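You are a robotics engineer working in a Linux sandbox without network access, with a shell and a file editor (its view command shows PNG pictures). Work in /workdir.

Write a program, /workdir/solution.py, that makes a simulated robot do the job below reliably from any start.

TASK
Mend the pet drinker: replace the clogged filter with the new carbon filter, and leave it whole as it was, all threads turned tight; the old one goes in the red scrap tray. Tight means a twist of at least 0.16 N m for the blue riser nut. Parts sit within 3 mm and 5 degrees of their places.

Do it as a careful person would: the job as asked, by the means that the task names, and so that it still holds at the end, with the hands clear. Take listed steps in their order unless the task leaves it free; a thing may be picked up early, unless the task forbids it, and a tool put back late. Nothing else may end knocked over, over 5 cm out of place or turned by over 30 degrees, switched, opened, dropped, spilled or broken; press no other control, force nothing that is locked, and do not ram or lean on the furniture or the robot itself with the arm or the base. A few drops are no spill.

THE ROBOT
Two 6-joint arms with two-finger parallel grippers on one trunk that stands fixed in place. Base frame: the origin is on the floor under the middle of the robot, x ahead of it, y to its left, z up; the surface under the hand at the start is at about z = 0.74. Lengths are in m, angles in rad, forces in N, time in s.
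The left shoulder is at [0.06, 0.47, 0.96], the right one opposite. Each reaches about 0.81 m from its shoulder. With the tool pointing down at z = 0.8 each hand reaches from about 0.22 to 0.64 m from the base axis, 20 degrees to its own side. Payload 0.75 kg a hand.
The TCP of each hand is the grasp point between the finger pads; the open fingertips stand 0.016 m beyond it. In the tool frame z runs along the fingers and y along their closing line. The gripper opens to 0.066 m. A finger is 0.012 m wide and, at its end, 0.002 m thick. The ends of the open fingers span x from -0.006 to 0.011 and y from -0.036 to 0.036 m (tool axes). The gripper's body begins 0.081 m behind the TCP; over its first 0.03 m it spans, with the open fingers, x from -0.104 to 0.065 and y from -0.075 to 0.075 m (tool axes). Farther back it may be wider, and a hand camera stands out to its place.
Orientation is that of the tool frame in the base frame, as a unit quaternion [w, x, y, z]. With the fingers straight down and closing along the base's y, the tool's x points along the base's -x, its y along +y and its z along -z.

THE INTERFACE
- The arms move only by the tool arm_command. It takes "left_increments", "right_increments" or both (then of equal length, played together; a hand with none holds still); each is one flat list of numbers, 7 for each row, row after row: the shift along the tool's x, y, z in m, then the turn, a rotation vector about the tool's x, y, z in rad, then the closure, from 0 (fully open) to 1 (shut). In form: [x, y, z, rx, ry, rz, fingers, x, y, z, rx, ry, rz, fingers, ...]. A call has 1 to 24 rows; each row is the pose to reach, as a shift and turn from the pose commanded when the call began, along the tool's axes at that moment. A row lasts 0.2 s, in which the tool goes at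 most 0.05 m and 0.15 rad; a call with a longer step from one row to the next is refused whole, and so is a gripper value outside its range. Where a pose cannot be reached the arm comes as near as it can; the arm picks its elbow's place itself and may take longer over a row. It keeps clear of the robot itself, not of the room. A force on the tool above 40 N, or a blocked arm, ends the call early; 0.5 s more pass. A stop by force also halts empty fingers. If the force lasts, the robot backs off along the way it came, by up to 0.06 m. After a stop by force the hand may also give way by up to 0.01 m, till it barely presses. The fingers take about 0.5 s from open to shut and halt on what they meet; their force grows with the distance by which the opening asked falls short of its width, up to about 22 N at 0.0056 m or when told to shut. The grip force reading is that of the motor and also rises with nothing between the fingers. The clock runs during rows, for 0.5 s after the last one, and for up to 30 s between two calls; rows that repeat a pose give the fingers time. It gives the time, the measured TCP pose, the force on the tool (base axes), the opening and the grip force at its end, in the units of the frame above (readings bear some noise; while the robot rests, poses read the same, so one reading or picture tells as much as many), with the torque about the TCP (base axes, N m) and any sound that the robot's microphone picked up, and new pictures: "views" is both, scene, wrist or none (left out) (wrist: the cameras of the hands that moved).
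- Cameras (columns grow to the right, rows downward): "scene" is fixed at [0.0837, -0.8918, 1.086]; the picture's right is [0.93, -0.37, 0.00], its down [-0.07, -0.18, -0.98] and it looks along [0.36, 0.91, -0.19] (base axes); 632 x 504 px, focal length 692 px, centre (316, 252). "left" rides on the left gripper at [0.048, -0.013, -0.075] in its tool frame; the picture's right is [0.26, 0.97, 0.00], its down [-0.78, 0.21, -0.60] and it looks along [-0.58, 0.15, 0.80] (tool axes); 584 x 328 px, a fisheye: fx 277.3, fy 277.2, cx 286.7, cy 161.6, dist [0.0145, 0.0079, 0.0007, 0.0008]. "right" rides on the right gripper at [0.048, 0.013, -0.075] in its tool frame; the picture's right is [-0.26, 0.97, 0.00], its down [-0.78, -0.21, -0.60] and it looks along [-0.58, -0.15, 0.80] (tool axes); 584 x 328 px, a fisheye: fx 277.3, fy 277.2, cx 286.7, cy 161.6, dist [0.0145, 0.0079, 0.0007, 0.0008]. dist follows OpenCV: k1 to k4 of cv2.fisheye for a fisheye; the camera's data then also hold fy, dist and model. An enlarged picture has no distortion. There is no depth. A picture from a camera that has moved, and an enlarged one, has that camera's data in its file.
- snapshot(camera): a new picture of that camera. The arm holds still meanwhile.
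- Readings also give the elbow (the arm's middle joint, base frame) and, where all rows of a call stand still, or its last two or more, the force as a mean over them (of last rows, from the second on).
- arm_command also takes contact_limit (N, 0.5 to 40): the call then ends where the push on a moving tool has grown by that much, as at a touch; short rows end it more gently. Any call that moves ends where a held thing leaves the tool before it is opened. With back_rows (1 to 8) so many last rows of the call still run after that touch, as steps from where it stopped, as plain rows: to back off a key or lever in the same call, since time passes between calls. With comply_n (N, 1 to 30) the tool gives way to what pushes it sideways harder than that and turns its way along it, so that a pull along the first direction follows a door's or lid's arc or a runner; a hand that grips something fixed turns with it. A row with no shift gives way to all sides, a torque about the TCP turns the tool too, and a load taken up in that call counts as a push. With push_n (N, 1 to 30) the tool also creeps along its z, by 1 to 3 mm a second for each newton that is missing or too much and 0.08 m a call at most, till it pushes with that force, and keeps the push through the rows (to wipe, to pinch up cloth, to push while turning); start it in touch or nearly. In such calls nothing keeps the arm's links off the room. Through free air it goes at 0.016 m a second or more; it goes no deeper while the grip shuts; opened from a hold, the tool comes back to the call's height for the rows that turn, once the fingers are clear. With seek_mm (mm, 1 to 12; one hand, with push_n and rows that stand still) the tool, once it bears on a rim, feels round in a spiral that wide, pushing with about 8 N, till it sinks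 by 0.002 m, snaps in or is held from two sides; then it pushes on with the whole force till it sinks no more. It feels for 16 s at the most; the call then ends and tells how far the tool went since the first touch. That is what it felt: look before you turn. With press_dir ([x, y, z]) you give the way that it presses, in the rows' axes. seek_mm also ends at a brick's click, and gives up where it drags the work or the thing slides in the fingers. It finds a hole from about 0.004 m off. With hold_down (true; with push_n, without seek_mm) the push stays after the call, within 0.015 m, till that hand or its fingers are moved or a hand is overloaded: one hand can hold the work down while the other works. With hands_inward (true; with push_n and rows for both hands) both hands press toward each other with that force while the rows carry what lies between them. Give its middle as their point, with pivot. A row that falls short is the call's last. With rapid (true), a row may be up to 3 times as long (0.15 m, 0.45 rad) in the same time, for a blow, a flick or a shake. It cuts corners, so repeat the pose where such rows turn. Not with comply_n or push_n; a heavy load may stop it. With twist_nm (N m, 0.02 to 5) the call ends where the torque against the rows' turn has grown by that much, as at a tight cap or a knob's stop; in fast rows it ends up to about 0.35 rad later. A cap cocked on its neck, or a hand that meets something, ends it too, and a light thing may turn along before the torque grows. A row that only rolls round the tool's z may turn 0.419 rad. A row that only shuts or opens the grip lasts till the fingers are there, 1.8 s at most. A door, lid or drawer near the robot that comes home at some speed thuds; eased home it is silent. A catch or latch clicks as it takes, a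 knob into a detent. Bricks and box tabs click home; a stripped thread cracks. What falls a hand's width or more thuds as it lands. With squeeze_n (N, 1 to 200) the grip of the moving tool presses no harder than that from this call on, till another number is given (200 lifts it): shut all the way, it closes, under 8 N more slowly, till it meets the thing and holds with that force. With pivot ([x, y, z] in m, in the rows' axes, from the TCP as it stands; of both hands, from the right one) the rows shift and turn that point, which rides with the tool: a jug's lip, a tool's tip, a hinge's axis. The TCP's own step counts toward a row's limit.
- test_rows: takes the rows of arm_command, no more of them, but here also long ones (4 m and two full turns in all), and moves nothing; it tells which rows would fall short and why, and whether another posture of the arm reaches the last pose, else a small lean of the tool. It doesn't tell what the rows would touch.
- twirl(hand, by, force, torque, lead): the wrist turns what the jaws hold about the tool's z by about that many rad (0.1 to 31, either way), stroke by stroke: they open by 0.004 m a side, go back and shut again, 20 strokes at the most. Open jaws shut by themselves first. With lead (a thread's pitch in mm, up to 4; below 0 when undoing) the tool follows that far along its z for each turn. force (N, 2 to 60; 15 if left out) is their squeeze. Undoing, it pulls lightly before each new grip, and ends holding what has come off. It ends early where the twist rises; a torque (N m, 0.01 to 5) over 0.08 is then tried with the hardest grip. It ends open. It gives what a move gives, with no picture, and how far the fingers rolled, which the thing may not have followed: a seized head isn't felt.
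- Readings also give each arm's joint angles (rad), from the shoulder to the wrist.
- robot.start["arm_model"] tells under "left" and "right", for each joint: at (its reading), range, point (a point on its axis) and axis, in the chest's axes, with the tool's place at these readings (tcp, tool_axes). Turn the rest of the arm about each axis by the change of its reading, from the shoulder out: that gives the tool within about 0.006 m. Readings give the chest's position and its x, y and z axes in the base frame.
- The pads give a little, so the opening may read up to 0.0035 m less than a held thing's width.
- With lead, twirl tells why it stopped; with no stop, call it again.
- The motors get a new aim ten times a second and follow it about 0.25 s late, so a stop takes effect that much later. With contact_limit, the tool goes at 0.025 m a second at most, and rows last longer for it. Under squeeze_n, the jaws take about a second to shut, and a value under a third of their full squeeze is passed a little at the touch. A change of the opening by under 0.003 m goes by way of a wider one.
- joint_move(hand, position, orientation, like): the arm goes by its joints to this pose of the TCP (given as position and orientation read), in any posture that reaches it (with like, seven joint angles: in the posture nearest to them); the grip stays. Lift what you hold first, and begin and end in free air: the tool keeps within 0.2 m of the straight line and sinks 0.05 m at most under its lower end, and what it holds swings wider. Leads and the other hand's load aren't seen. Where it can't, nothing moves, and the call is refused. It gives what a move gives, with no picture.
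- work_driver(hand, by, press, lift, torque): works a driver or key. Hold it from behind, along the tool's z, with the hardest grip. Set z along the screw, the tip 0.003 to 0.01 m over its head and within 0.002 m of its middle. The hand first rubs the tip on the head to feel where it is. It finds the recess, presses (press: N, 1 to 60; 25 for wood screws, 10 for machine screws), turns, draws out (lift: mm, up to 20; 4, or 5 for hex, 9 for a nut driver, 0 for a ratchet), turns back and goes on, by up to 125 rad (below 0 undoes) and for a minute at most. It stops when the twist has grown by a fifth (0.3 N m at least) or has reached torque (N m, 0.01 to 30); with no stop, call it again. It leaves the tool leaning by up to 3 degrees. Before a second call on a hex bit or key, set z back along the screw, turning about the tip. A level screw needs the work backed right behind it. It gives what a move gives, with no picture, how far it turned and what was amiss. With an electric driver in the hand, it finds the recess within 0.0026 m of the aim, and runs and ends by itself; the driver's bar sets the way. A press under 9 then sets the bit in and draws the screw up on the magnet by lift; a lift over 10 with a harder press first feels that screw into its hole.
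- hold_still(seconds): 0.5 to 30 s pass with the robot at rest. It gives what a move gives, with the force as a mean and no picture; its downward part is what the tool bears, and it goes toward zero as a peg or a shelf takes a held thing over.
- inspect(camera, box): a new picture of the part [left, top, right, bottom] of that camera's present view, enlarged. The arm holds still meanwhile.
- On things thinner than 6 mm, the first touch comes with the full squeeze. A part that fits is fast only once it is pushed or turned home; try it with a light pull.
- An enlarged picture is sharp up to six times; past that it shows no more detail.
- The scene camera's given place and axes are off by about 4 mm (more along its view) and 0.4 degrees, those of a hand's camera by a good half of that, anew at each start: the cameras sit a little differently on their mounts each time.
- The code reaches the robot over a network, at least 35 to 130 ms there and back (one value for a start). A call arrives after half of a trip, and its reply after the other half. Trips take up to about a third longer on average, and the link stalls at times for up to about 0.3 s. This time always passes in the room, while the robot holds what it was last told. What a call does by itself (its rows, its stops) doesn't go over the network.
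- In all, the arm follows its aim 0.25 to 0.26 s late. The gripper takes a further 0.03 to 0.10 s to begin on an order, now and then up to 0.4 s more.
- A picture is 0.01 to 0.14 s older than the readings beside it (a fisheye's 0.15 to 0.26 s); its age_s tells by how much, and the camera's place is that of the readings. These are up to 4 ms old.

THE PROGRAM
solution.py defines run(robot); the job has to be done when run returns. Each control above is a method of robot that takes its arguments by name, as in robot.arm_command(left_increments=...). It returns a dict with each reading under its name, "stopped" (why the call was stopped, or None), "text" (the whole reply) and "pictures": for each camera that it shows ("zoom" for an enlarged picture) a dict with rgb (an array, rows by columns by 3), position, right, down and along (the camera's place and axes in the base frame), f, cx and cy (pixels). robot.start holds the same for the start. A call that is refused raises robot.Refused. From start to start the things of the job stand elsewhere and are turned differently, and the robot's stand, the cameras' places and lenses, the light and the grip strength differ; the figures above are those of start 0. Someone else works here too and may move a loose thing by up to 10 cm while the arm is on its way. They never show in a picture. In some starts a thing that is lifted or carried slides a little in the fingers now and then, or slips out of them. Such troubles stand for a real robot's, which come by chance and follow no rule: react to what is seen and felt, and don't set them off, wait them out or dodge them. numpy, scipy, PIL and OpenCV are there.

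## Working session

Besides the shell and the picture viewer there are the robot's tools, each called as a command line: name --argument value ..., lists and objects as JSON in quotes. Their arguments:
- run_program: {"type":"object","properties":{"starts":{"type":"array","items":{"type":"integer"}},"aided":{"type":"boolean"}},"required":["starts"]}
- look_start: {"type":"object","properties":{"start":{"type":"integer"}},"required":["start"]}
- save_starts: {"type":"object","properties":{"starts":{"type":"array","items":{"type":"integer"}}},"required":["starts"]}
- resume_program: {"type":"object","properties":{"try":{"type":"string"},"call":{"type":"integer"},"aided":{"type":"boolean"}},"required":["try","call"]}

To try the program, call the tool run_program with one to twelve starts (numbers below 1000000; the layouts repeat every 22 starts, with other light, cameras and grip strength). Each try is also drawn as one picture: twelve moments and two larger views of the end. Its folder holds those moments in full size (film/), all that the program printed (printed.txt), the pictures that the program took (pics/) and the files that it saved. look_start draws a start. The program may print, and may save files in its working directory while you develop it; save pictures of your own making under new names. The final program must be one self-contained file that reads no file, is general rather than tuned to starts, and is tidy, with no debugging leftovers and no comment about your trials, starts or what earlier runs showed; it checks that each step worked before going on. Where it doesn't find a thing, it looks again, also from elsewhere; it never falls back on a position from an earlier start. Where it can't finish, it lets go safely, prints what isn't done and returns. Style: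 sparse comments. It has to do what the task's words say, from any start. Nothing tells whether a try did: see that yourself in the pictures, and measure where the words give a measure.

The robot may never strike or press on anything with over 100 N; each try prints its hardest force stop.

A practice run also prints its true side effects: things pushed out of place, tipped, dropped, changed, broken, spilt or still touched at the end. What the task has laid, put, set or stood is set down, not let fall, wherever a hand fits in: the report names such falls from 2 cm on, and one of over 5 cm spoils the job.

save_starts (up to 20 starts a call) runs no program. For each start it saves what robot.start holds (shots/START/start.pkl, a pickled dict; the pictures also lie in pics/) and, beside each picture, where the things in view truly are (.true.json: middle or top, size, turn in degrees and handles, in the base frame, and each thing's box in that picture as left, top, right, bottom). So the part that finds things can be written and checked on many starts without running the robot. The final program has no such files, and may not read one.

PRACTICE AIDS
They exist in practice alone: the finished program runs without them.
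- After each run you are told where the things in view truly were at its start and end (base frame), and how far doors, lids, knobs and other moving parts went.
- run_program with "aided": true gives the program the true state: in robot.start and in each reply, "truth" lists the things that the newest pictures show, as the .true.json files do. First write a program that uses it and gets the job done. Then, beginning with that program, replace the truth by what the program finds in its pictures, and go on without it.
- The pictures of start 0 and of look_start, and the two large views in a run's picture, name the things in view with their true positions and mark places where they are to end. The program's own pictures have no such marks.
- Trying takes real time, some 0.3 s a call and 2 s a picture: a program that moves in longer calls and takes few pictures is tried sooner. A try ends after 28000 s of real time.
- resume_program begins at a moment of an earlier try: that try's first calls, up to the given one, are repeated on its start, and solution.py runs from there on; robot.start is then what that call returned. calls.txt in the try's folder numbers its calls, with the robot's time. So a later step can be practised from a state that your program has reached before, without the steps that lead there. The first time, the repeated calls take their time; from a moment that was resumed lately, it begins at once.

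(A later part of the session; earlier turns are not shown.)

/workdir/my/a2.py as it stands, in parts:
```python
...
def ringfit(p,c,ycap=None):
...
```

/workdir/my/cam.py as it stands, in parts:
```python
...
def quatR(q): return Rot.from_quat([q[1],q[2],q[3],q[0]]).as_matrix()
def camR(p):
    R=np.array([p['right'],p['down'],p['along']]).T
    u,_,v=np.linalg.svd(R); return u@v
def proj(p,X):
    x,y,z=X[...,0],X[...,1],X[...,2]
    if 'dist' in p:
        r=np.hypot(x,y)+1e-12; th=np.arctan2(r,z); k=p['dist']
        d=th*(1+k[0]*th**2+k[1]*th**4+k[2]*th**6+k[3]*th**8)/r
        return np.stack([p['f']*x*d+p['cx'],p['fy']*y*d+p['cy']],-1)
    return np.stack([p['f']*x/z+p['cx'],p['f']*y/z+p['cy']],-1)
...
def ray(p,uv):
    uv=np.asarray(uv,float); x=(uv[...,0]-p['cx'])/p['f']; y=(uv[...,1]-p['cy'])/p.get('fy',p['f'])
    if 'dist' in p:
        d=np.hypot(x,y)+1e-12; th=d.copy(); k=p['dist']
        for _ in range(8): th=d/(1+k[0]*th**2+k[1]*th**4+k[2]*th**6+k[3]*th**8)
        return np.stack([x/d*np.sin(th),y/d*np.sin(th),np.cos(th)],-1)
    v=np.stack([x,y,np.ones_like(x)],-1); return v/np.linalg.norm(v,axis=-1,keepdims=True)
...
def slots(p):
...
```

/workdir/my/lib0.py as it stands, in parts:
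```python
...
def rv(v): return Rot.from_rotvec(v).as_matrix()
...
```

View /workdir/my/a.png

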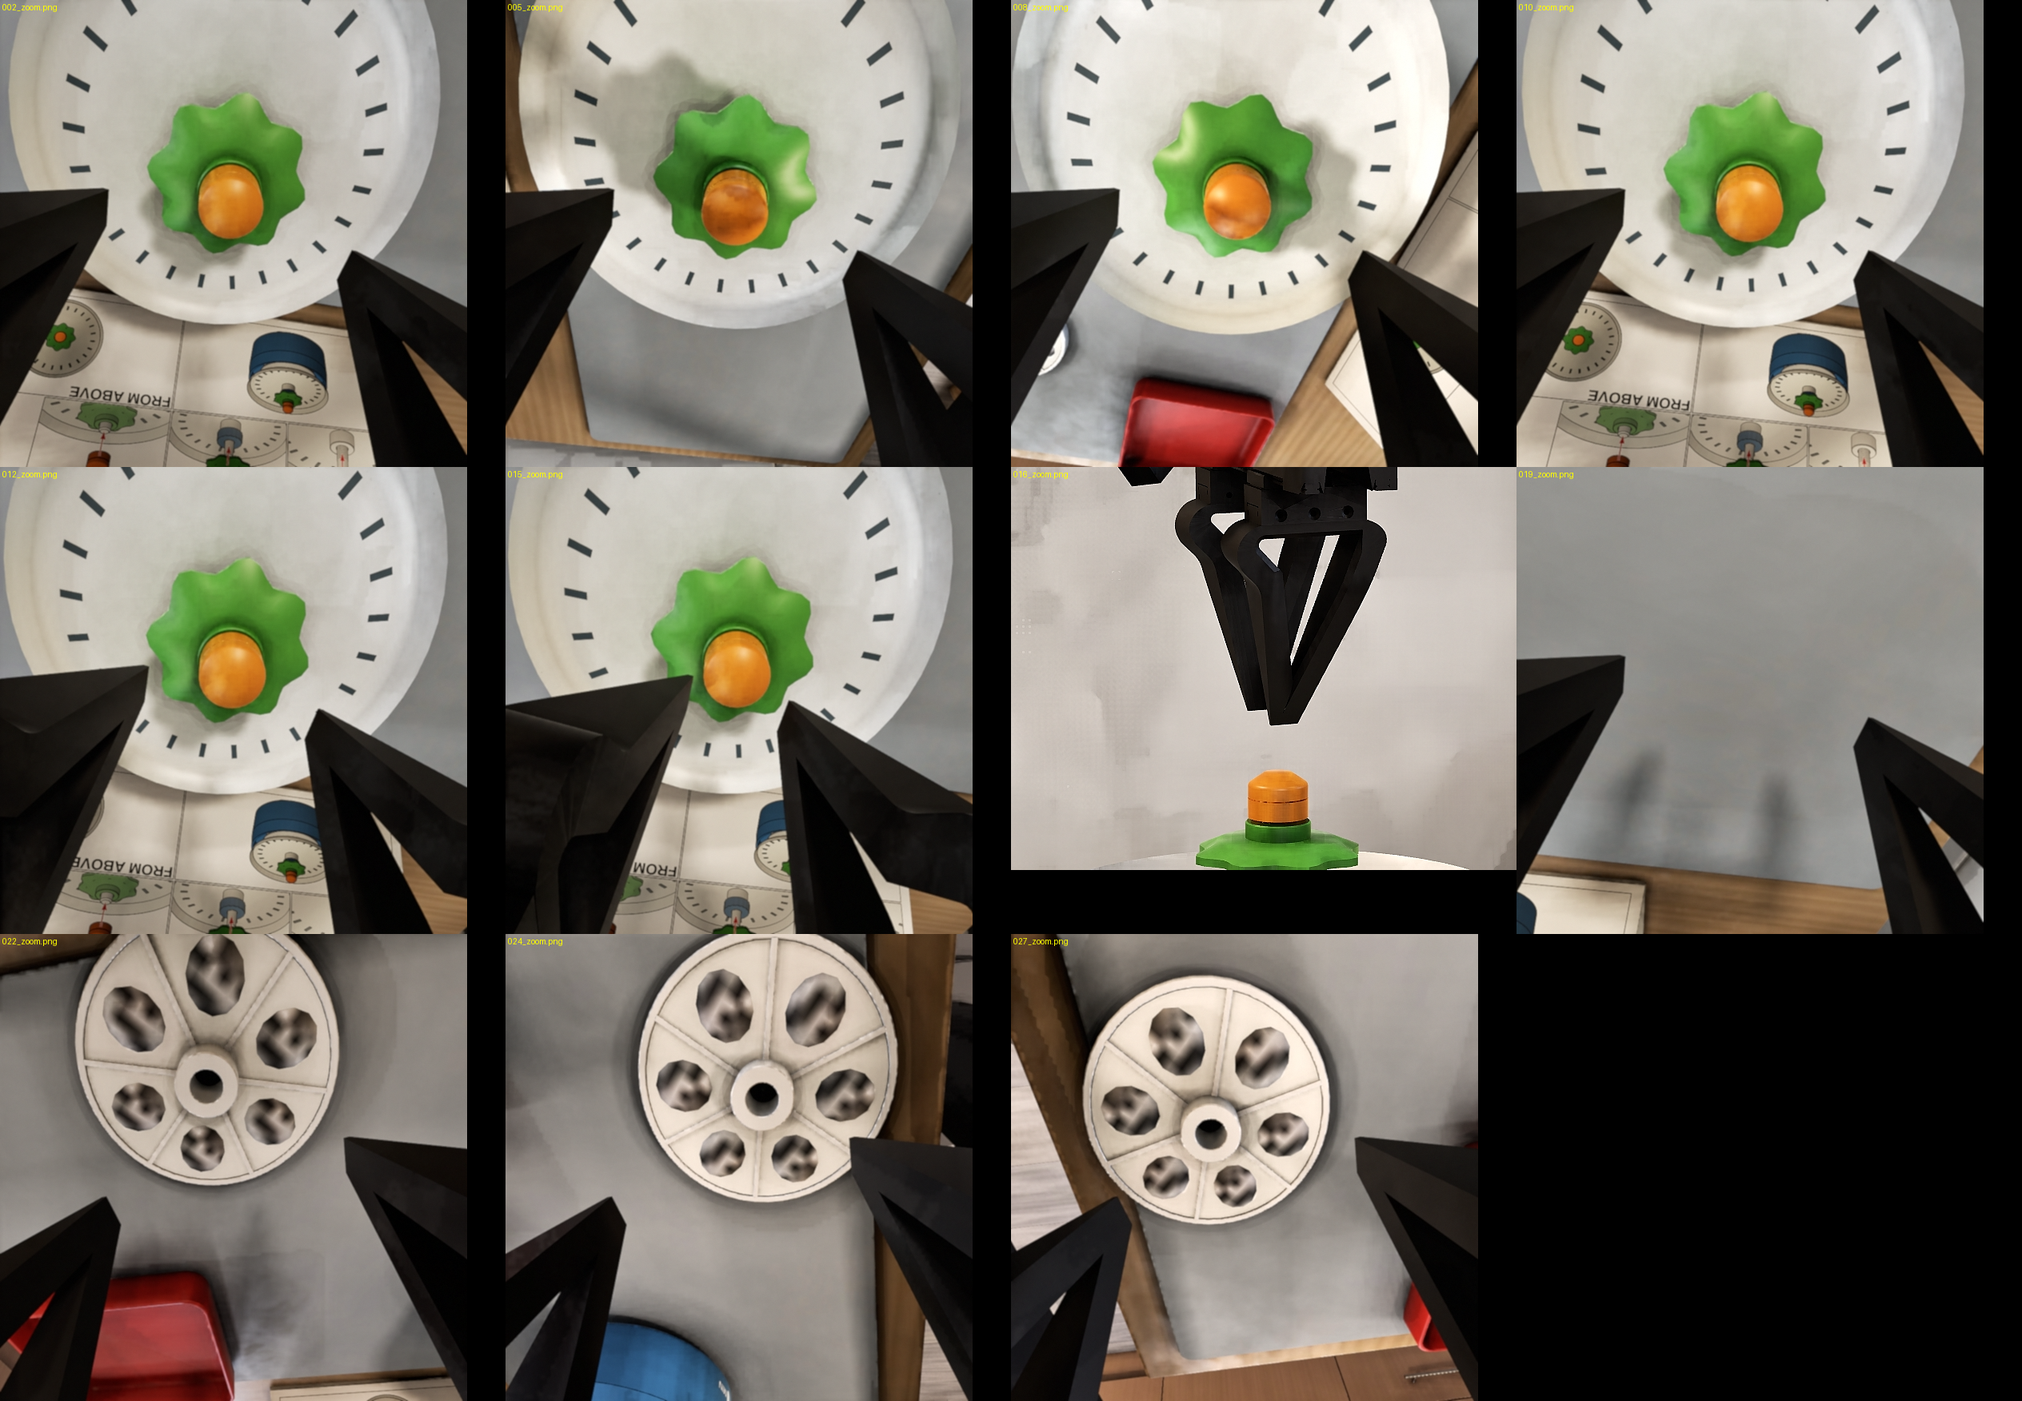

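```bash
cd /workdir/my; cat > a5.py <<'EOF'
from cam import *
import a2
from scipy.ndimage import map_coordinates
def tipcorners(p,approx):
    g=cv2.cvtColor(p['rgb'],cv2.COLOR_RGB2GRAY).astype(np.float32)
    m=(cv2.GaussianBlur(g,(0,0),1)<70).astype(np.uint8)
    cs,_=cv2.findContours(m,cv2.RETR_EXTERNAL,cv2.CHAIN_APPROX_NONE)
    out=[]
    for a in approx:
        c=min(cs,key=lambda c:np.linalg.norm(c[:,0]-a,axis=1).min()+1e3*(len(c)<300))
        poly=cv2.approxPolyDP(c,3,True)[:,0].astype(float)
        d=np.linalg.norm((poly+np.roll(poly,-1,0))/2-a,axis=1); i=np.argmin(d)
        P=[poly[(i+k)%len(poly)] for k in(-1,0,1,2)]
        lines=[]
        for k in range(3):
            s,e=(P[k+1],P[k]) if k==0 else (P[k],P[k+1])
            Ln=np.linalg.norm(e-s); t=(e-s)/Ln; n=np.array([-t[1],t[0]])
            ts=np.arange(9,min(Ln-7,60)); o=np.arange(-5,5.01,.25)
            Q=s+ts[:,None,None]*t+o[None,:,None]*n
            v=map_coordinates(g,[Q[...,1],Q[...,0]],order=1); dv=np.abs(np.gradient(v,axis=1)); dv=np.clip(dv-.3*dv.max(1,keepdims=True),0,None)
            E=s+ts[:,None]*t+((dv@o)/dv.sum(1))[:,None]*n
            vx,vy,x0,y0=cv2.fitLine(E.astype(np.float32),cv2.DIST_HUBER,0,.01,.01).ravel()
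            lines.append(np.cross([x0,y0,1],[x0+vx,y0+vy,1]))
        C=[np.cross(lines[k],lines[k+1]) for k in(0,1)]; C=[c[:2]/c[2] for c in C]
        C.sort(key=lambda c:c[1]); out.append(C)
    return np.array(out)
def toolcam(p,r,side):
    R=quatR(r[side+'_orientation']); return R.T@camR(p),R.T@(p['position']-np.array(r[side+'_position']))
if __name__=='__main__':
  for s in (0,6,5,17):
    LOG=pickle.load(open(f'../runs/007_start{s}/log.pkl','rb'))
    c=np.array([t for t in LOG[0]['r']['truth'] if t['name']=='pet drinker tank'][0]['centre']); c[2]=0
    print('start',s)
    for l in LOG:
        if l['tag'] not in('roll','g','board'): continue
        p=l['r']['pictures']['zoom']; side=l['side']; op=l['r'][side+'_opening']; Rc,tc=toolcam(p,l['r'],side)
        ap=[proj(p,(np.array([0,sg*op/2,.016])-tc)@Rc) for sg in(-1,1)]
        try: C=tipcorners(p,ap)
        except Exception as e: print(e); continue
        d=ray(p,C)@Rc.T; P=tc+d*((.016-tc[2])/d[...,2])[...,None]
        msg=''
        if side=='left' and l['tag']!='board':
            b=a2.ringfit(p,c); x=b[1]; tcp=np.array(l['r']['left_position']); t0=np.array(p['position'])
            msg='n%d %.2f rot %s cam %s'%(b[2],b[3],np.degrees(x[:3]).round(2),(x[3:]*1e3).round(1))
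        print(side[0],l['tag'],op,(tc*1e3).round(1),(P[...,:2]*1e3).round(1).reshape(-1),msg)
EOF
python3 a5.py
```

```text
start 0
l roll 0.0661 [ 47.8 -11.9 -75.3] [ 10.8 -32.1   0.5 -32.    0.7  33.2  -7.9  39. ] n18 0.05 rot [ 2.05 -1.7  -2.62] cam [-0.2 -1.9 -3.5]
OpenCV(4.12.0) /io/opencv/modules/imgproc/src/linefit.cpp:50: error: (-215:Assertion failed) count > 0 in function 'fitLine2D_wods'

OpenCV(4.12.0) /io/opencv/modules/imgproc/src/linefit.cpp:50: error: (-215:Assertion failed) count > 0 in function 'fitLine2D_wods'

l roll 0.0661 [ 48.  -12.  -75.3] [ 11.1 -32.    0.9 -31.9  11.   33.3   1.   33.3] n18 0.06 rot [ 2.   -1.72 -2.67] cam [-0.2 -2.2 -3.4]
l g 0.0459 [ 47.8 -12.5 -75.4] [ 10.9 -22.6   0.5 -22.5  10.8  22.9   0.7  23. ] n16 0.06 rot [ 1.99 -1.73 -2.66] cam [-0.5 -1.7 -3.7]
OpenCV(4.12.0) /io/opencv/modules/imgproc/src/linefit.cpp:50: error: (-215:Assertion failed) count > 0 in function 'fitLine2D_wods'

l board 0.0663 [ 47.8 -12.  -75.6] [ 10.7 -32.2   0.4 -32.   10.6  33.4   0.4  33.3] 
r roll 0.0659 [ 47.4  12.7 -74.5] [  6.9 -32.5  -3.2 -32.4   7.2  32.1  -3.1  32.1] 
r roll 0.0659 [ 47.4  12.6 -74.7] [  6.9 -32.8  -3.2 -32.7   7.2  31.9  -1.6  31.9] 
OpenCV(4.12.0) /io/opencv/modules/imgproc/src/linefit.cpp:50: error: (-215:Assertion failed) count > 0 in function 'fitLine2D_wods'

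start 6
l roll 0.0662 [ 46.9 -11.9 -75.2] [  7.9 -33.8  -2.5 -33.7   7.7  31.7  -2.5  31.7] n19 0.20 rot [ 2.08 -0.99 -4.18] cam [-1.9  2.1 -2.2]
l roll 0.0662 [ 47.1 -13.5 -75.4] [  8.1 -35.2  -2.1 -35.    7.9  30.5  -2.2  30.5] n20 0.60 rot [ 2.12 -0.93 -4.21] cam [-6.2 -3.5 -2.7]
l roll 0.0662 [ 48.1 -11.7 -75.8] [  8.6 -33.7  -1.9 -33.6   8.3  32.4  -1.9  32.3] n20 0.22 rot [ 1.83 -1.11 -4.16] cam [ 3.4 -0.7 -0.2]
l roll 0.0662 [ 46.7 -12.2 -75.6] [  7.8 -34.1  -2.6 -34.    7.5  31.7  -2.8  31.6] n18 0.05 rot [ 2.13 -1.03 -4.17] cam [-2.3  2.2 -2.3]
l g 0.046 [ 46.7 -12.4 -75.8] [  7.8 -24.3  -2.7 -24.2   7.5  21.6  -2.7  21.6] n17 0.07 rot [ 2.14 -1.08 -4.16] cam [-2.4  2.3 -2.6]
OpenCV(4.12.0) /io/opencv/modules/imgproc/src/linefit.cpp:50: error: (-215:Assertion failed) count > 0 in function 'fitLine2D_wods'

l board 0.066 [ 46.8 -12.2 -75.5] [  7.7 -33.8  -2.7 -33.7   7.5  31.9  -2.7  31.8] 
r roll 0.0662 [ 47.2  12.5 -74.1] [  9.6 -33.5  -0.9 -33.5  10.1  33.5  -0.4  33.4] 
OpenCV(4.12.0) /io/opencv/modules/imgproc/src/linefit.cpp:50: error: (-215:Assertion failed) count > 0 in function 'fitLine2D_wods'

r roll 0.0662 [ 47.4  12.9 -74.3] [  3.4 -33.1  -1.  -33.1  10.   34.1  -0.6  34. ] 
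start 5
l roll 0.0662 [ 48.5 -12.8 -75.2] [  2.2 -34.1 -13.7 -40.2   2.2  31.7 -16.8  44.5] n19 0.13 rot [-1.37 -0.3   1.94] cam [ 2.5 -0.5 -1. ]
l roll 0.0662 [ 48.4 -12.2 -75.3] [ 12.2 -33.4   1.9 -33.3  12.1  32.6   1.9  32.6] n17 0.06 rot [-1.42 -0.49  1.94] cam [-0.8  3.7 -0.1]
OpenCV(4.12.0) /io/opencv/modules/imgproc/src/linefit.cpp:50: error: (-215:Assertion failed) count > 0 in function 'fitLine2D_wods'

OpenCV(4.12.0) /io/opencv/modules/imgproc/src/linefit.cpp:50: error: (-215:Assertion failed) count > 0 in function 'fitLine2D_wods'

l g 0.0461 [ 48.5 -13.  -75.3] [ 12.5 -24.4   2.1 -24.3  12.4  21.5   2.1  21.6] n16 0.05 rot [-1.41 -0.31  1.9 ] cam [ 2.4 -0.3 -1.2]
OpenCV(4.12.0) /io/opencv/modules/imgproc/src/linefit.cpp:50: error: (-215:Assertion failed) count > 0 in function 'fitLine2D_wods'

l board 0.066 [ 48.6 -13.3 -75.3] [ 12.6 -34.6   2.2 -34.6  12.4  31.3   2.3  31.3] 
OpenCV(4.12.0) /io/opencv/modules/imgproc/src/linefit.cpp:50: error: (-215:Assertion failed) count > 0 in function 'fitLine2D_wods'

OpenCV(4.12.0) /io/opencv/modules/imgproc/src/linefit.cpp:50: error: (-215:Assertion failed) count > 0 in function 'fitLine2D_wods'

OpenCV(4.12.0) /io/opencv/modules/imgproc/src/linefit.cpp:50: error: (-215:Assertion failed) count > 0 in function 'fitLine2D_wods'

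start 17
l roll 0.0658 [ 48.5 -13.1 -75.3] [  9.3 -36.2  -1.2 -36.    9.5  31.   -1.1  31.3] n20 0.08 rot [-2.88 -2.48 -0.9 ] cam [-4.3  0.1 -4.1]
OpenCV(4.12.0) /io/opencv/modules/imgproc/src/linefit.cpp:50: error: (-215:Assertion failed) count > 0 in function 'fitLine2D_wods'

OpenCV(4.12.0) /io/opencv/modules/imgproc/src/linefit.cpp:50: error: (-215:Assertion failed) count > 0 in function 'fitLine2D_wods'

l roll 0.0658 [ 48.9 -13.1 -75.4] [  9.7 -36.3  -0.8 -36.1   9.8  31.   -0.7  31.2] n19 0.07 rot [-2.88 -2.47 -0.9 ] cam [-4.4  0.3 -4.1]
OpenCV(4.12.0) /io/opencv/modules/imgproc/src/linefit.cpp:50: error: (-215:Assertion failed) count > 0 in function 'fitLine2D_wods'

OpenCV(4.12.0) /io/opencv/modules/imgproc/src/linefit.cpp:50: error: (-215:Assertion failed) count > 0 in function 'fitLine2D_wods'

l board 0.0661 [ 48.1 -12.9 -75.8] [  9.  -36.2  -1.6 -36.    9.1  31.4  -1.5  31.5] 
r roll 0.0658 [ 48.1  12.9 -74.2] [  8.9 -29.9  -1.2 -29.9   9.1  34.5  -1.2  34.4] 
r roll 0.0658 [ 47.5  12.8 -74.4] [  8.2 -30.1  -2.  -30.    8.5  34.5  -1.9  34.4] 
r roll 0.0658 [ 47.9  12.3 -73.9] [  8.5 -32.4   6.  -29.3   8.3  33.8  -0.9  33.5] 
```

```bash
cd /workdir/my; cat > a6.py <<'EOF'
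from a5 import *
# finger outline directions, and roll axis against the tips
for s,side,tag in ((0,'left','board'),(6,'left','board'),(0,'right','roll')):
    LOG=pickle.load(open(f'../runs/007_start{s}/log.pkl','rb'))
    l=[l for l in LOG if l['tag']==tag and l['side']==side][0]
    p=l['r']['pictures']['zoom']; Rc,tc=toolcam(p,l['r'],side); op=l['r'][side+'_opening']
    print(p['f'],p['cx'],p['cy'],Rc.T)
    g=cv2.cvtColor(p['rgb'],cv2.COLOR_RGB2GRAY).astype(np.float32)
    C=tipcorners(p,[proj(p,(np.array([0,sg*op/2,.016])-tc)@Rc) for sg in(-1,1)])
    d=ray(p,C)@Rc.T
    N=np.array([[[.0093,-op/2,.016],[-.001,-op/2,.016]],[[.0093,op/2,.016],[-.001,op/2,.016]]])
    t=least_squares(lambda t:(proj(p,(N-t)@Rc)-C).ravel(),tc); print('mount',t.x*1e3,t.fun.round(1)); t=t.x
    m=(cv2.GaussianBlur(g,(0,0),1)<70).astype(np.uint8)
    cs,_=cv2.findContours(m,cv2.RETR_EXTERNAL,cv2.CHAIN_APPROX_NONE); pts=np.concatenate([c[:,0] for c in cs]).astype(float)
    for f in(0,1):
        for k in (0,1):
            for dist in (30,60,90):
                dd=np.linalg.norm(pts-C[f,k],axis=1); do=np.linalg.norm(pts-C[f,1-k],axis=1)
                sel=(abs(dd-dist)<1)&(do>dd+5)
                u=pts[sel].mean(0); r=ray(p,u)@Rc.T
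                if k==1: P=t+r*(N[f,k,1]-t[1])/r[1]
                else: P=t+r*(.011-t[0])/r[0]
                print(f,k,dist,sel.sum(),(P*1e3).round(1))
print()
for s in (0,6,5,17):
    LOG=pickle.load(open(f'../runs/007_start{s}/log.pkl','rb'))
    c=np.array([t for t in LOG[0]['r']['truth'] if t['name']=='pet drinker tank'][0]['centre']); c[2]=0
    l=[l for l in LOG if l['tag']=='board'][0]; p=l['r']['pictures']['zoom']; Rc,tc=toolcam(p,l['r'],'left'); op=l['r']['left_opening']
    C=tipcorners(p,[proj(p,(np.array([0,sg*op/2,.016])-tc)@Rc) for sg in(-1,1)])
    N=np.array([[[.0093,-op/2,.016],[-.001,-op/2,.016]],[[.0093,op/2,.016],[-.001,op/2,.016]]])
    tm=least_squares(lambda t:(proj(p,(N-t)@Rc)-C).ravel(),tc).x
    A=[];b=[]
    for l in LOG:
        if l['tag']=='roll' and l['side']=='left':
            p=l['r']['pictures']['zoom']; x=a2.ringfit(p,c)[1]; Rt=rv(x[:3])@camR(p)@Rc.T; ct=p['position']+x[3:]
            A.append(np.c_[Rt[:2,:2],np.eye(2)]); b.append((ct-l['r']['left_position']-Rt[:,2]*tm[2])[:2])
    x,res,_,_=np.linalg.lstsq(np.concatenate(A),np.concatenate(b),rcond=None)
    print(s,'tips',tm*1e3,'roll',x*1e3,np.sqrt(res)*1e3)
EOF
python3 a6.py
```

```text
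466.8 283.5 386.9 [[ 0.2556  0.9668 -0.0009]
 [-0.776   0.2046 -0.5967]
 [-0.5767  0.1532  0.8025]]
mount [ 46.9264 -12.7536 -76.7894] [ 0.3  0.4 -0.4 -0.3  0.  -0.2  0.   0. ]
0 0 30 2 [ 11.  -36.5   7.3]
0 0 60 2 [ 11.  -40.6   3.7]
0 0 90 2 [ 11.  -44.3   0.5]
0 1 30 2 [ -1.7 -33.2   5.4]
0 1 60 2 [ -2.7 -33.2  -3.3]
0 1 90 2 [ -3.3 -33.2 -10.9]
1 0 30 2 [11.  35.6  7.5]
1 0 60 2 [11.  40.5  4.2]
1 0 90 2 [11.  45.1  1. ]
1 1 30 2 [-2.7 33.2  6.6]
1 1 60 2 [-4.4 33.2 -1.5]
1 1 90 2 [-5.9 33.2 -9. ]
466.8 283.5 386.9 [[ 0.2582  0.9661 -0.0002]
 [-0.7753  0.2071 -0.5967]
 [-0.5764  0.1542  0.8025]]
mount [ 48.7319 -11.3163 -75.969 ] [ 0.1  0.6 -0.3 -0.3  0.  -0.2  0.1 -0.1]
0 0 30 2 [ 11.  -36.2   7.3]
0 0 60 2 [ 11.  -40.1   3.5]
0 0 90 2 [ 11.  -43.6   0.1]
0 1 30 2 [ -1.8 -33.    5.6]
0 1 60 2 [ -2.7 -33.   -2.8]
0 1 90 1 [ -3.4 -33.  -10.4]
1 0 30 1 [11.  35.8  7.7]
1 0 60 1 [11.  40.4  4.1]
1 0 90 2 [11.  44.8  0.6]
1 1 30 2 [-2.7 33.   6.7]
1 1 60 2 [-4.4 33.  -1.5]
1 1 90 2 [-5.8 33.  -8.8]
466.8 283.5 386.9 [[-0.2542  0.9672 -0.0014]
 [-0.7756 -0.2047 -0.5972]
 [-0.5778 -0.1507  0.8021]]
mount [ 50.5531  13.075  -76.3331] [-0.1 -0.5 -0.1 -0.3 -0.   0.8  0.2 -0.1]
0 0 30 2 [ 11.  -35.7   7.6]
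0 0 60 10 [ 11.  -25.7  18.9]
0 0 90 8 [ 11.  -38.   43.7]
0 1 30 2 [ -2.8 -33.    6.6]
0 1 60 3 [-24.2 -33.   27.9]
0 1 90 3 [-42.2 -33.   65.7]
1 0 30 2 [11.  36.4  7.8]
1 0 60 2 [11.  40.4  3.7]
1 0 90 4 [11.  15.6 24.1]
1 1 30 2 [-1.4 33.   5. ]
1 1 60 1 [-2.4 33.  -3.3]
1 1 90 2 [ -2.8  33.  -11.2]

0 tips [ 46.9264 -12.7536 -76.7894] roll [ 45.9714 -12.7343   0.7006  -0.7543] [0.2996]
6 tips [ 48.7319 -11.3163 -75.969 ] roll [ 48.0452 -11.3211   1.0748   0.3809] [0.3528]
5 tips [ 45.4439 -11.6397 -75.5171] roll [ 44.6973 -11.4315  -1.2747  -2.0388] [0.3046]
17 tips [ 47.5708 -10.3956 -73.8768] roll [ 46.93   -10.4664  -2.7276  -6.7427] [0.406]
```

```bash
mkdir -p /workdir/src; cd /workdir; cat > src/a_geom.py <<'EOF'
"""Mends the pet drinker: takes it apart, swaps the filter and puts it together again."""
import cv2
import numpy as np
from scipy.ndimage import map_coordinates
from scipy.optimize import least_squares
from scipy.spatial.transform import Rotation

MM = 1e-3
UP = np.array([0.0, 0.0, 1.0])
DOWN = np.diag([-1.0, 1.0, -1.0])
TIP = 16 * MM
FULL_OPENING = 66 * MM
CLOSE_UP = [150, 0, 430, 240]


class Trouble(Exception):
    pass


def rot(vector):
    return Rotation.from_rotvec(vector).as_matrix()


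def rotvec(matrix):
    return Rotation.from_matrix(matrix).as_rotvec()


def orthonormal(matrix):
    u, _, v = np.linalg.svd(matrix)
    return u @ v


def wrap(angle, period=2 * np.pi):
    return (angle + period / 2) % period - period / 2


def flat(a, b):
    return float(np.hypot(a[0] - b[0], a[1] - b[1]))


def at(place, z):
    return np.array([place[0], place[1], z])


def circle(radius, z, count=48, phase=0.0):
    a = phase + np.arange(count) * 2 * np.pi / count
    return np.c_[radius * np.cos(a), radius * np.sin(a), np.full(count, z)]


def camera_axes(picture):
    return orthonormal(np.array([picture['right'], picture['down'], picture['along']]).T)


class View:
    """A picture together with the pose of its camera."""

    def __init__(self, picture, R=None, t=None):
        self.rgb = np.asarray(picture['rgb'])
        self.R = camera_axes(picture) if R is None else R
        self.t = np.array(picture['position']) if t is None else t
        self.f = np.array([picture['f'], picture.get('fy', picture['f'])])
        self.c = np.array([picture['cx'], picture['cy']])
        self.dist = picture.get('dist')
        self.grey = cv2.cvtColor(self.rgb, cv2.COLOR_RGB2GRAY).astype(np.float32)

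    def _stretch(self, theta):
        return 1 + sum(k * theta ** (2 * i + 2) for i, k in enumerate(self.dist))

    def project(self, points):
        X = (np.asarray(points) - self.t) @ self.R
        if self.dist is None:
            return X[..., :2] / np.maximum(X[..., 2:], 1e-4) * self.f + self.c
        r = np.linalg.norm(X[..., :2], axis=-1, keepdims=True) + 1e-12
        theta = np.arctan2(r, X[..., 2:])
        return X[..., :2] / r * theta * self._stretch(theta) * self.f + self.c

    def on_level(self, uv, z):
        xy = (np.asarray(uv, float) - self.c) / self.f
        if self.dist is not None:
            d = theta = np.linalg.norm(xy, axis=-1, keepdims=True) + 1e-12
            for _ in range(8):
                theta = d / self._stretch(theta)
            xy = xy / d * np.tan(np.minimum(theta, 1.5))
        ray = np.concatenate([xy, np.ones_like(xy[..., :1])], -1) @ self.R.T
        return self.t + ray * (z - self.t[2]) / np.minimum(ray[..., 2:], -1e-3)

    def inside(self, uv, margin=0):
        h, w = self.grey.shape
        return (uv[..., 0] >= margin) & (uv[..., 0] <= w - 1 - margin) & (uv[..., 1] >= margin) & (uv[..., 1] <= h - 1 - margin)

    def scale(self, point):
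        """Pixels to the metre at that point."""
        return self.f[0] / np.linalg.norm(point - self.t)


def sample(image, uv):
    return map_coordinates(image, [uv[..., 1], uv[..., 0]], order=1, mode='nearest')


def find_edges(image, uv, normals, reach):
    """The offset and the strength of the steepest fall of the image along each normal."""
    steps = np.arange(-reach - 1.5, reach + 1.51, 0.5)
    profile = sample(image, uv[:, None] + steps[None, :, None] * normals[:, None])
    fall = profile[:, :-4] - profile[:, 4:]
    steps = steps[2:-2]
    k = np.argmax((fall * (1 - 0.4 * (steps / reach) ** 2))[:, 1:-1], axis=1) + 1
    a, b, c = (fall[np.arange(len(k)), k + i] for i in (-1, 0, 1))
    return steps[k] + 0.5 * np.clip(0.5 * (c - a) / np.maximum(2 * b - a - c, 1e-6), -1, 1), b


def unit_normals(tangents):
    n = np.c_[tangents[:, 1], -tangents[:, 0]]
    return n / (np.linalg.norm(n, axis=1, keepdims=True) + 1e-9)
EOF
cat > src/b_arm.py <<'EOF'


JOINTS = [0, 1, 3, 4, 5, 6]
# Outline of the fingertips in the left hand's camera, from each finger's inner face, in mm.
FINGER_EDGES = {
    -1: [((10.25, -7.3, 3.6), (10.25, -3.3, 7.3)), ((7.0, 0, 16), (-0.2, 0, 16)), ((-1.9, 0, 14), (-3.45, 0, -3))],
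    1: [((10.25, 2.6, 7.6), (10.25, 7.3, 4.15)), ((-0.2, 0, 16), (7.0, 0, 16)), ((-5.15, 0, -1.5), (-2.05, 0, 14))],
}


class Arm:
    """One arm, moved in corrected coordinates and with the joints' friction allowed for."""

    def __init__(self, robot, side):
        self.robot, self.side = robot, side
        start = robot.start
        model = start['arm_model'][side]
        chest = np.array(start['chest position'])
        self.zero = np.array(model['at'])[JOINTS]
        self.limits = np.array(model['range'])[JOINTS]
        self.points = np.array(model['point'])[JOINTS] + chest
        self.axes = np.array(model['axis'])[JOINTS]
        self.axes /= np.linalg.norm(self.axes, axis=1, keepdims=True)
        self.home = np.array(model['tcp']) + chest, orthonormal(np.array(model['tool_axes']).T)
        self.shoulder = self.points[1]
        self.turn_error = np.eye(3)
        self.shift_error = np.zeros(3)
        self.play = np.array([6, 13, 8, 7, 3, 5]) * 1e-3
        self.closure = 0.0
        self.read(start)
        self.aim = self.q.copy()
        self.way = np.zeros(6)
        picture = start['pictures'][side]
        self.camera_R = self.read_R.T @ camera_axes(picture)
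        self.camera_t = self.read_R.T @ (picture['position'] - self.read_p)

    def read(self, reply):
        self.reply = reply
        self.q = np.array(reply[self.side + '_joint angles'])[JOINTS]
        self.read_p = np.array(reply[self.side + '_position'])
        self.read_R = Rotation.from_quat(np.roll(reply[self.side + '_orientation'], -1)).as_matrix()
        self.opening = reply[self.side + '_opening']

    @property
    def p(self):
        return self.read_p + self.shift_error

    @property
    def R(self):
        return self.turn_error @ self.read_R

    def forward(self, q):
        R, t, axes, points = np.eye(3), np.zeros(3), [], []
        for axis, point, turn in zip(self.axes, self.points, rot(self.axes * (q - self.zero)[:, None])):
            axes.append(R @ axis)
            points.append(R @ point + t)
            t, R = t + R @ (point - turn @ point), R @ turn
        p = R @ self.home[0] + t
        return p, R @ self.home[1], np.r_[np.cross(axes, p - np.array(points)).T, np.array(axes).T]

    def joints_for(self, p, R, q):
        p, R = p - self.shift_error, self.turn_error.T @ R
        low, high = self.limits[:, 0] + 0.03, self.limits[:, 1] - 0.03
        low[2] = 0.2
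        weight = np.array([1, 1, 1, 0.1, 0.1, 0.1])
        for _ in range(25):
            p1, R1, J = self.forward(q)
            error, J = np.r_[p - p1, rotvec(R @ R1.T)] * weight, J * weight[:, None]
            if np.abs(error).max() < 2e-5:
                break
            step = np.linalg.solve(J.T @ J + 2e-5 * np.eye(6), J.T @ error)
            q = np.clip(q + step * min(1, 0.3 / np.abs(step).max()), low, high)
        return q

    def send(self, aims, closure=None, **options):
        """Plays joint aims as rows of arm_command."""
        self.closure = self.closure if closure is None else closure
        for first in range(0, len(aims), 24):
            p0, R0, _ = self.forward(self.aim)
            rows = []
            for q in aims[first:first + 24]:
                p, R, _ = self.forward(q)
                rows += [*(R0.T @ (p - p0)), *rotvec(R0.T @ R), self.closure]
                self.aim = q.copy()
            self.read(self.robot.arm_command(**{self.side + '_increments': [float(x) for x in rows]}, **options))
            if self.reply['stopped']:
                self.forget_aim()
                return

    def forget_aim(self):
        self.aim, self.way = self.q.copy(), np.zeros(6)

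    def follow(self, path, closure=None, touching=False, **options):
        """Runs along joint positions; each joint's aim leads it by its friction."""
        before, last, aim = self.q.copy(), self.q, self.aim.copy()
        way, aims = np.zeros(6), []
        for q in path:
            going = np.abs(q - last) > 7e-4
            way = np.where(going, np.sign(q - last), way)
            last = np.where(going, q, last)
            goal = np.where(way == 0, aim, last + way * self.play)
            (p0, R0, _), (p1, R1, _) = self.forward(aim), self.forward(goal)
            count = int(max(np.linalg.norm(p1 - p0) / 0.045, np.linalg.norm(rotvec(R1 @ R0.T)) / 0.14)) + 1
            aims += [aim + (goal - aim) * (k + 1) / count for k in range(count)]
            aim = goal
        self.send(aims + [aim], closure, **options)
        if touching or self.reply['stopped']:
            return
        moved = (self.q - before) * way > 2.5e-3
        short = (last - self.q) * way
        turned = (way * self.way < 0) & (np.abs(last - before) < 0.15)
        self.play = np.clip(self.play + 0.25 * np.where(turned, np.clip(short, -0.006, 0.006), 0), 1e-3, 0.025)
        self.aim = np.where(moved, self.q + way * self.play, np.clip(self.aim, self.q - self.play, self.q + self.play))
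        self.way = np.where(moved, way, np.where(way == 0, self.way, 0))

    def line(self, poses, step=0.03):
        """Joint positions along straight lines through the poses."""
        q, path = self.q, []
        p0, R0, _ = self.forward(q)
        offset = p0 - self.read_p
        p0, R0 = self.p, self.turn_error @ R0
        for p1, R1 in poses:
            turn = rotvec(R1 @ R0.T)
            count = int(max(np.linalg.norm(p1 - p0) / step, np.linalg.norm(turn) / 0.11)) + 1
            for k in np.arange(1, count + 1) / count:
                q = self.joints_for(p0 + (p1 - p0) * k + offset, rot(turn * k) @ R0, q)
                path.append(q)
            p0, R0 = p1, R1
        return path

    def move(self, *poses, step=0.03, **options):
        self.follow(self.line(poses, step), **options)

    def settle(self, p, R, across=0.6 * MM, height=1.0 * MM, tries=6):
        """Small corrections, for which the hand may lean a little."""
        weight = 1 / np.array([0.3 * MM, 0.3 * MM, 0.3 * height, 0.012, 0.012, 0.006])
        for _ in range(tries):
            error = np.r_[p - self.p, rotvec(R @ self.R.T)]
            if np.hypot(*error[:2]) < across and abs(error[2]) < height and np.abs(error[3:]).max() < 0.022:
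                return True
            J = self.forward(self.q)[2] * weight[:, None]
            step = np.linalg.solve(J.T @ J + np.diag(1 / np.array([8e-3, 6e-3, 8e-3, 0.01, 0.02, 0.05]) ** 2), J.T @ (error * weight))
            self.follow([self.q + step])
        return False

    def grip(self, opening, rows=1, **options):
        self.send([self.aim] * rows, float(np.clip(1 - opening / FULL_OPENING, 0, 1)), **options)

    def view_of(self, picture):
        return View(picture, self.R @ self.camera_R, self.p + self.R @ self.camera_t)

    def look(self, box=None):
        if box is None:
            return self.view_of(self.robot.snapshot(camera=self.side)['pictures'][self.side])
        return self.view_of(self.robot.inspect(camera=self.side, box=box)['pictures']['zoom'])

    def find_mount(self, picture):
        """Finds the camera's place on the hand from the open fingertips in its picture."""
        mirror = np.array([1, 1 if self.side == 'left' else -1, 1])
        view = View(picture, self.camera_R, self.camera_t)
        points, ahead = [], []
        for sign, edges in FINGER_EDGES.items():
            for a, b in np.array(edges) * MM + [0, sign * self.opening / 2, 0]:
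                points += [(a + (b - a) * k) * mirror for k in np.linspace(0, 1, 10)]
                ahead += [(b - a) * mirror * 0.01] * 10
        points = np.array(points)
        normals = unit_normals(view.project(points + ahead) - view.project(points)) * mirror[1]
        dark = -np.log(cv2.GaussianBlur(view.grey, (0, 0), 0.8) + 60)
        shifts = np.mgrid[-7:7.1:0.5, -7:7.1:0.5, -4:4.1:1].reshape(3, -1).T * MM
        uv = view.project(points - shifts[:, None])
        shift = shifts[np.argmax((sample(dark, uv - 3 * normals) - sample(dark, uv + 3 * normals)).sum(1))]
        for reach in (5, 3):
            uv = view.project(points - shift)
            offsets, strength = find_edges(-view.grey, uv, normals, reach)
            good = strength > 12
            if good.mean() < 0.7:
                return False
            found = uv + offsets[:, None] * normals
            fit = least_squares(lambda s: ((view.project(points - s * MM) - found) * normals).sum(1)[good],
                                shift / MM, loss='soft_l1', f_scale=0.5)
            shift = fit.x * MM
        if np.median(np.abs(fit.fun)) > 0.8:
            return False
        self.camera_t = self.camera_t + shift
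        return True
EOF
cat > my/t1.py <<'EOF'
import sys,pickle,types
exec(open('../src/a_geom.py').read()+open('../src/b_arm.py').read().replace("        if np.median(np.abs(fit.fun)) > 0.8:","        print('   med',np.median(np.abs(fit.fun)).round(2),good.mean(),end='')\n        if np.median(np.abs(fit.fun)) > 0.8:"))
np.set_printoptions(precision=2,suppress=True,linewidth=200)
for s in (0,6,5,17):
    LOG=pickle.load(open(f'../runs/007_start{s}/log.pkl','rb'))
    for l in LOG:
        if l['tag'] in('roll','board'):
            A=Arm(types.SimpleNamespace(start=LOG[0]['r']),l['side']); A.read(l['r'])
            ok=A.find_mount(l['r']['pictures']['zoom']); print(' ',s,l['side'],l['tag'],ok,A.camera_t*1e3)
EOF
cd my; python3 t1.py
```

```text
   med 0.46 1.0  0 left roll True [ 45.86 -12.76 -76.73]
   med 0.4 1.0  0 left roll True [ 45.87 -12.76 -76.74]
   med 0.5 0.9666666666666667  0 left roll True [ 45.88 -12.76 -76.76]
   med 0.49 1.0  0 left roll True [ 45.87 -12.76 -76.73]
   med 0.47 1.0  0 left board True [ 46.   -12.79 -77.08]
   med 0.38 1.0  0 right roll True [ 49.6   13.23 -76.53]
   med 0.37 0.8833333333333333  0 right roll True [ 49.64  13.26 -76.51]
   med 0.4 1.0  0 right roll True [ 49.63  13.23 -76.64]
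   med 0.51 1.0  6 left roll True [ 48.   -11.11 -76.49]
   med 0.46 1.0  6 left roll True [ 48.02 -11.11 -76.52]
   med 0.51 0.9666666666666667  6 left roll True [ 47.99 -11.12 -76.52]
   med 0.51 1.0  6 left roll True [ 48.   -11.11 -76.5 ]
   med 0.49 1.0  6 left board True [ 47.89 -11.07 -76.29]
   med 0.54 1.0  6 right roll True [ 45.48  12.34 -73.21]
  6 right roll False [ 46.87  12.23 -74.58]
   med 0.45 1.0  6 right roll True [ 45.51  12.34 -73.24]
   med 0.43 1.0  5 left roll True [ 44.67 -11.66 -76.08]
   med 0.44 1.0  5 left roll True [ 44.65 -11.6  -76.01]
   med 0.51 0.9666666666666667  5 left roll True [ 44.66 -11.63 -76.05]
   med 0.42 1.0  5 left roll True [ 44.65 -11.62 -76.  ]
   med 0.41 1.0  5 left board True [ 44.54 -11.58 -75.77]
   med 0.49 1.0  5 right roll True [ 48.06  13.74 -77.25]
   med 0.54 1.0  5 right roll True [ 48.09  13.76 -77.33]
   med 0.47 1.0  5 right roll True [ 48.09  13.76 -77.3 ]
   med 0.41 1.0  17 left roll True [ 46.7  -10.33 -73.71]
   med 0.38 1.0  17 left roll True [ 46.69 -10.33 -73.64]
   med 0.43 0.9833333333333333  17 left roll True [ 46.7  -10.34 -73.69]
   med 0.38 1.0  17 left roll True [ 46.69 -10.34 -73.67]
   med 0.46 1.0  17 left board True [ 46.88 -10.38 -74.12]
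   med 0.46 1.0  17 right roll True [ 48.39  10.83 -76.57]
   med 0.45 1.0  17 right roll True [ 48.39  10.83 -76.58]
   med 0.4 1.0  17 right roll True [ 48.43  10.81 -76.78]
```

```bash
cd /workdir; cat > src/c_see.py <<'EOF'


BOARD = 0.749
SLOT_RADIUS, SLOT_HEIGHT = 66 * MM, 3 * MM


class Sighting:
    """Where a part's foot is, and how the part is turned."""

    def __init__(self, x):
        self.p, self.R, self.yaw = np.array(x[:3]), rot([x[3], x[4], 0]), x[5]
        self.axis = self.R[:, 2]
        self.tilt = float(np.degrees(np.arccos(min(1.0, self.axis[2]))))


def placed(points, x):
    return points @ (rot([x[3], x[4], 0]) @ rot([0, 0, x[5]])).T + x[:3]


def dark_spots(view, size):
    """Middles of the dark marks narrower than size pixels on a light ground."""
    k = int(size) // 2 * 2 + 1
    ground = cv2.morphologyEx(cv2.GaussianBlur(view.grey, (0, 0), 0.7), cv2.MORPH_CLOSE, np.ones((k, k), np.uint8))
    depth = 1 - view.grey / (ground + 1)
    count, labels, stats, _ = cv2.connectedComponentsWithStats(((depth > 0.2) & (ground > 80)).astype(np.uint8))
    spots = []
    for i in range(1, count):
        x, y, w, h, area = stats[i]
        if area < 3 or max(w, h) > 2 * k or min(x, y) < 2 or x + w > labels.shape[1] - 2 or y + h > labels.shape[0] - 2:
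            continue
        box = np.s_[y - 2:y + h + 2, x - 2:x + w + 2]
        if view.grey[box].min() < 25 and np.percentile(ground[box], 10) < 80:
            continue
        weight = cv2.dilate((labels[box] == i).astype(np.uint8), np.ones((3, 3))) * np.clip(depth[box] - 0.05, 0, 1)
        rows, columns = np.indices(weight.shape)
        spots.append(np.array([(columns * weight).sum(), (rows * weight).sum()]) / weight.sum() + [x - 2, y - 2])
    return np.array(spots).reshape(-1, 2)


def fit_spots(view, model, spots, x, tolerances, least):
    for tolerance in tolerances:
        gaps = np.linalg.norm(view.project(placed(model, x))[:, None] - spots[None], axis=2)
        good = gaps.min(1) < tolerance * view.scale(x[:3])
        if good.sum() < least:
            return None, 0
        seen = spots[gaps.argmin(1)[good]]
        x = least_squares(lambda y: np.r_[(view.project(placed(model[good], y)) - seen).ravel(), y[3:5] * 2],
                          x, loss='soft_l1', f_scale=0.5, x_scale=[1, 1, 1, 10, 10, 10]).x
    return x, good.sum()


def see_dish(view, z):
    """Finds the dish by its ring of slots."""
    spots = dark_spots(view, 9 * MM * view.f[0] / max(view.t[2] - z, 0.07))
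    P = view.on_level(spots, z + SLOT_HEIGHT)[:, :2]
    if len(P) < 8:
        return None
    i, j = np.triu_indices(len(P), 1)
    chord = P[j] - P[i]
    length = np.linalg.norm(chord, axis=1)
    keep = (length > 0.04) & (length < 0.11)
    middle, across = (P[i] + P[j])[keep] / 2, unit_normals(chord[keep]) * np.sqrt(SLOT_RADIUS ** 2 - length[keep] ** 2 / 4)[:, None]
    centres = np.r_[middle + across, middle - across]
    centres = centres[::len(centres) // 4000 + 1]
    if not len(centres):
        return None
    d = P[None] - centres[:, None]
    radius = np.linalg.norm(d, axis=2)
    beat = (np.exp(24j * np.arctan2(d[..., 1], d[..., 0]) - ((radius - SLOT_RADIUS) / 0.005) ** 2)).sum(1)
    score = np.abs(beat) - 0.3 * ((radius > 0.035) & (radius < 0.055)).sum(1)
    best, most = None, 0
    for k in np.argsort(-score)[:40:8]:
        x = np.r_[centres[k], z, 0, 0, np.angle(beat[k]) / 24]
        x, count = fit_spots(view, circle(SLOT_RADIUS, SLOT_HEIGHT, 24), spots, x, np.array([6, 4, 2, 0.7, 0.5]) * MM, 9)
        if count > most and abs(x[2] - z) < 0.035:
            best, most = x, count
    return None if best is None else Sighting(best)
EOF
cat > my/t2.py <<'EOF'
import sys,pickle,types,time
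exec(''.join(open('../src/'+f).read() for f in ('a_geom.py','b_arm.py','c_see.py')))
np.set_printoptions(precision=1,suppress=True,linewidth=200)
for s in range(22):
    st=pickle.load(open(f'../shots/{s}/start.pkl','rb'))
    import json
    c=[t for t in json.load(open(f'../shots/{s}/pics/000_scene.true.json'))['things']+json.load(open(f'../shots/{s}/pics/000_left.true.json'))['things'] if t['name']=='pet drinker tank'][0]['centre']
    out=[]
    for cam in('left','right','scene'):
        t=time.time(); r=see_dish(View(st['pictures'][cam]),.843)
        out.append('None' if r is None else '%s %s'%((r.p-at(c,.843))*1e3,np.degrees(np.r_[rotvec(r.R)[:2],r.yaw])))
    print(s,*out,'%.2f'%(time.time()-t),sep=' | ')
EOF
cd my; python3 t2.py
```

```text
0 | [-12.1   1.1  -1.7] [-1.7  1.9  2.4] | [-23.6   5.6   3.8] [ 3.4  5.6 -1.2] | None | 0.20
1 | [25.5  9.5 13.9] [ 4.  -5.1 -1.6] | [  8.6 -11.5  -1. ] [-0.7  0.5 -3. ] | [ 3.   7.6 15.4] [-0.2 -0.4  0.3] | 0.56
2 | [ -8.8 -10.8   6.6] [-2.2  0.5 -2.3] | [ 8.7 -7.7 -2. ] [ 0.6  1.7 -3.2] | [-7.1  2.9  4.6] [0.5 0.2 0.1] | 0.23
3 | [ -7.8 -11.5   5.7] [-0.7 -0.1 -4. ] | None | None | 0.08
4 | [-7.4 -6.   0.8] [-1.7  1.2  0.8] | None | [-9.4 14.2  9.7] [0.2 0.5 0.3] | 0.19
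5 | [-4.2  2.1  0.5] [ 1.4 -0.  -1.8] | None | None | 0.06
6 | [-0.9 -4.8  2.5] [-2.1  1.   3.8] | [ 1.9 -7.6  1.1] [ 0.   1.  -1.5] | [ 0.7  2.6 -2.4] [ 0.1 -0.3 -0.1] | 0.15
7 | [24.9  5.2  4.9] [ 1.7 -5.   1.2] | [-10.5   5.8   8.9] [2.3 1.5 0.7] | None | 0.11
8 | [-13.8   2.9  -2.7] [-0.4  2.2  0.8] | None | [-6.3 -9.7 16.6] [-0.3 -0.3  0.2] | 0.43
9 | [ 2.8 -3.8  4.1] [ 1.2 -1.7 -3.2] | None | [  2.4 -14.9   8.3] [-0.3 -0.5 -0.4] | 0.20
10 | [6.1 2.3 6.6] [ 1.8 -2.4 -0.9] | None | [ 5.2 -9.9  5.6] [-0.7 -0.2  0.2] | 0.42
11 | [ -4.9 -10.9   6.6] [-2.5  1.  -0.5] | [ 1.5 -7.6 -5.5] [-0.2  0.8 -1.3] | None | 0.07
12 | [ 9.7  9.9 -0.3] [ 3.4 -2.9 -0.4] | [ 2.6  8.5 11.5] [ 3.   0.2 -2.1] | None | 0.12
13 | [3.1 9.6 0.7] [ 2.4 -0.5  0. ] | None | [-3.5 -5.2  6.8] [ 0.2  0.2 -0.1] | 0.39
14 | [ -5.9 -15.7   1.2] [-2.3  0.5 -2.1] | None | [1.2 5.8 6.6] [-0.2  0.2  0.5] | 0.26
15 | [  8.5 -13.4   5.5] [-0.5 -3.9 -1.9] | None | None | 0.03
16 | [-1.2 -0.6 -3.2] [ 0.5  0.3 -1. ] | [-6.4 -4.6  0.3] [ 1.2  2.5 -1.8] | [-4.9  0.3  8.9] [-0.2 -0.2 -0.2] | 0.27
17 | [-5.7 21.4 -5.1] [3.1 1.9 0.8] | None | [-1.5 -5.4 12.1] [ 0.5  0.3 -0. ] | 0.18
18 | [12.4 -4.5 12.3] [ 1.7 -3.3 -2.9] | [-10.4  12.    9.9] [ 2.3 -1.7  2.3] | None | 0.11
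19 | [-4.   8.3  4.3] [ 1.8  0.7 -1.6] | None | [ 5.9  5.5 15.1] [ 0.  -0.3  0.1] | 0.14
20 | [-0.1  1.5 -0.1] [ 2.8 -1.8 -2.8] | [-15.2   6.5   0.8] [2.7 3.3 0.6] | None | 0.03
21 | [ 4.7 10.3  1.4] [ 3.1  0.3 -1.6] | None | [-6.   2.8  4.2] [0.7 0.4 0.1] | 0.40
```

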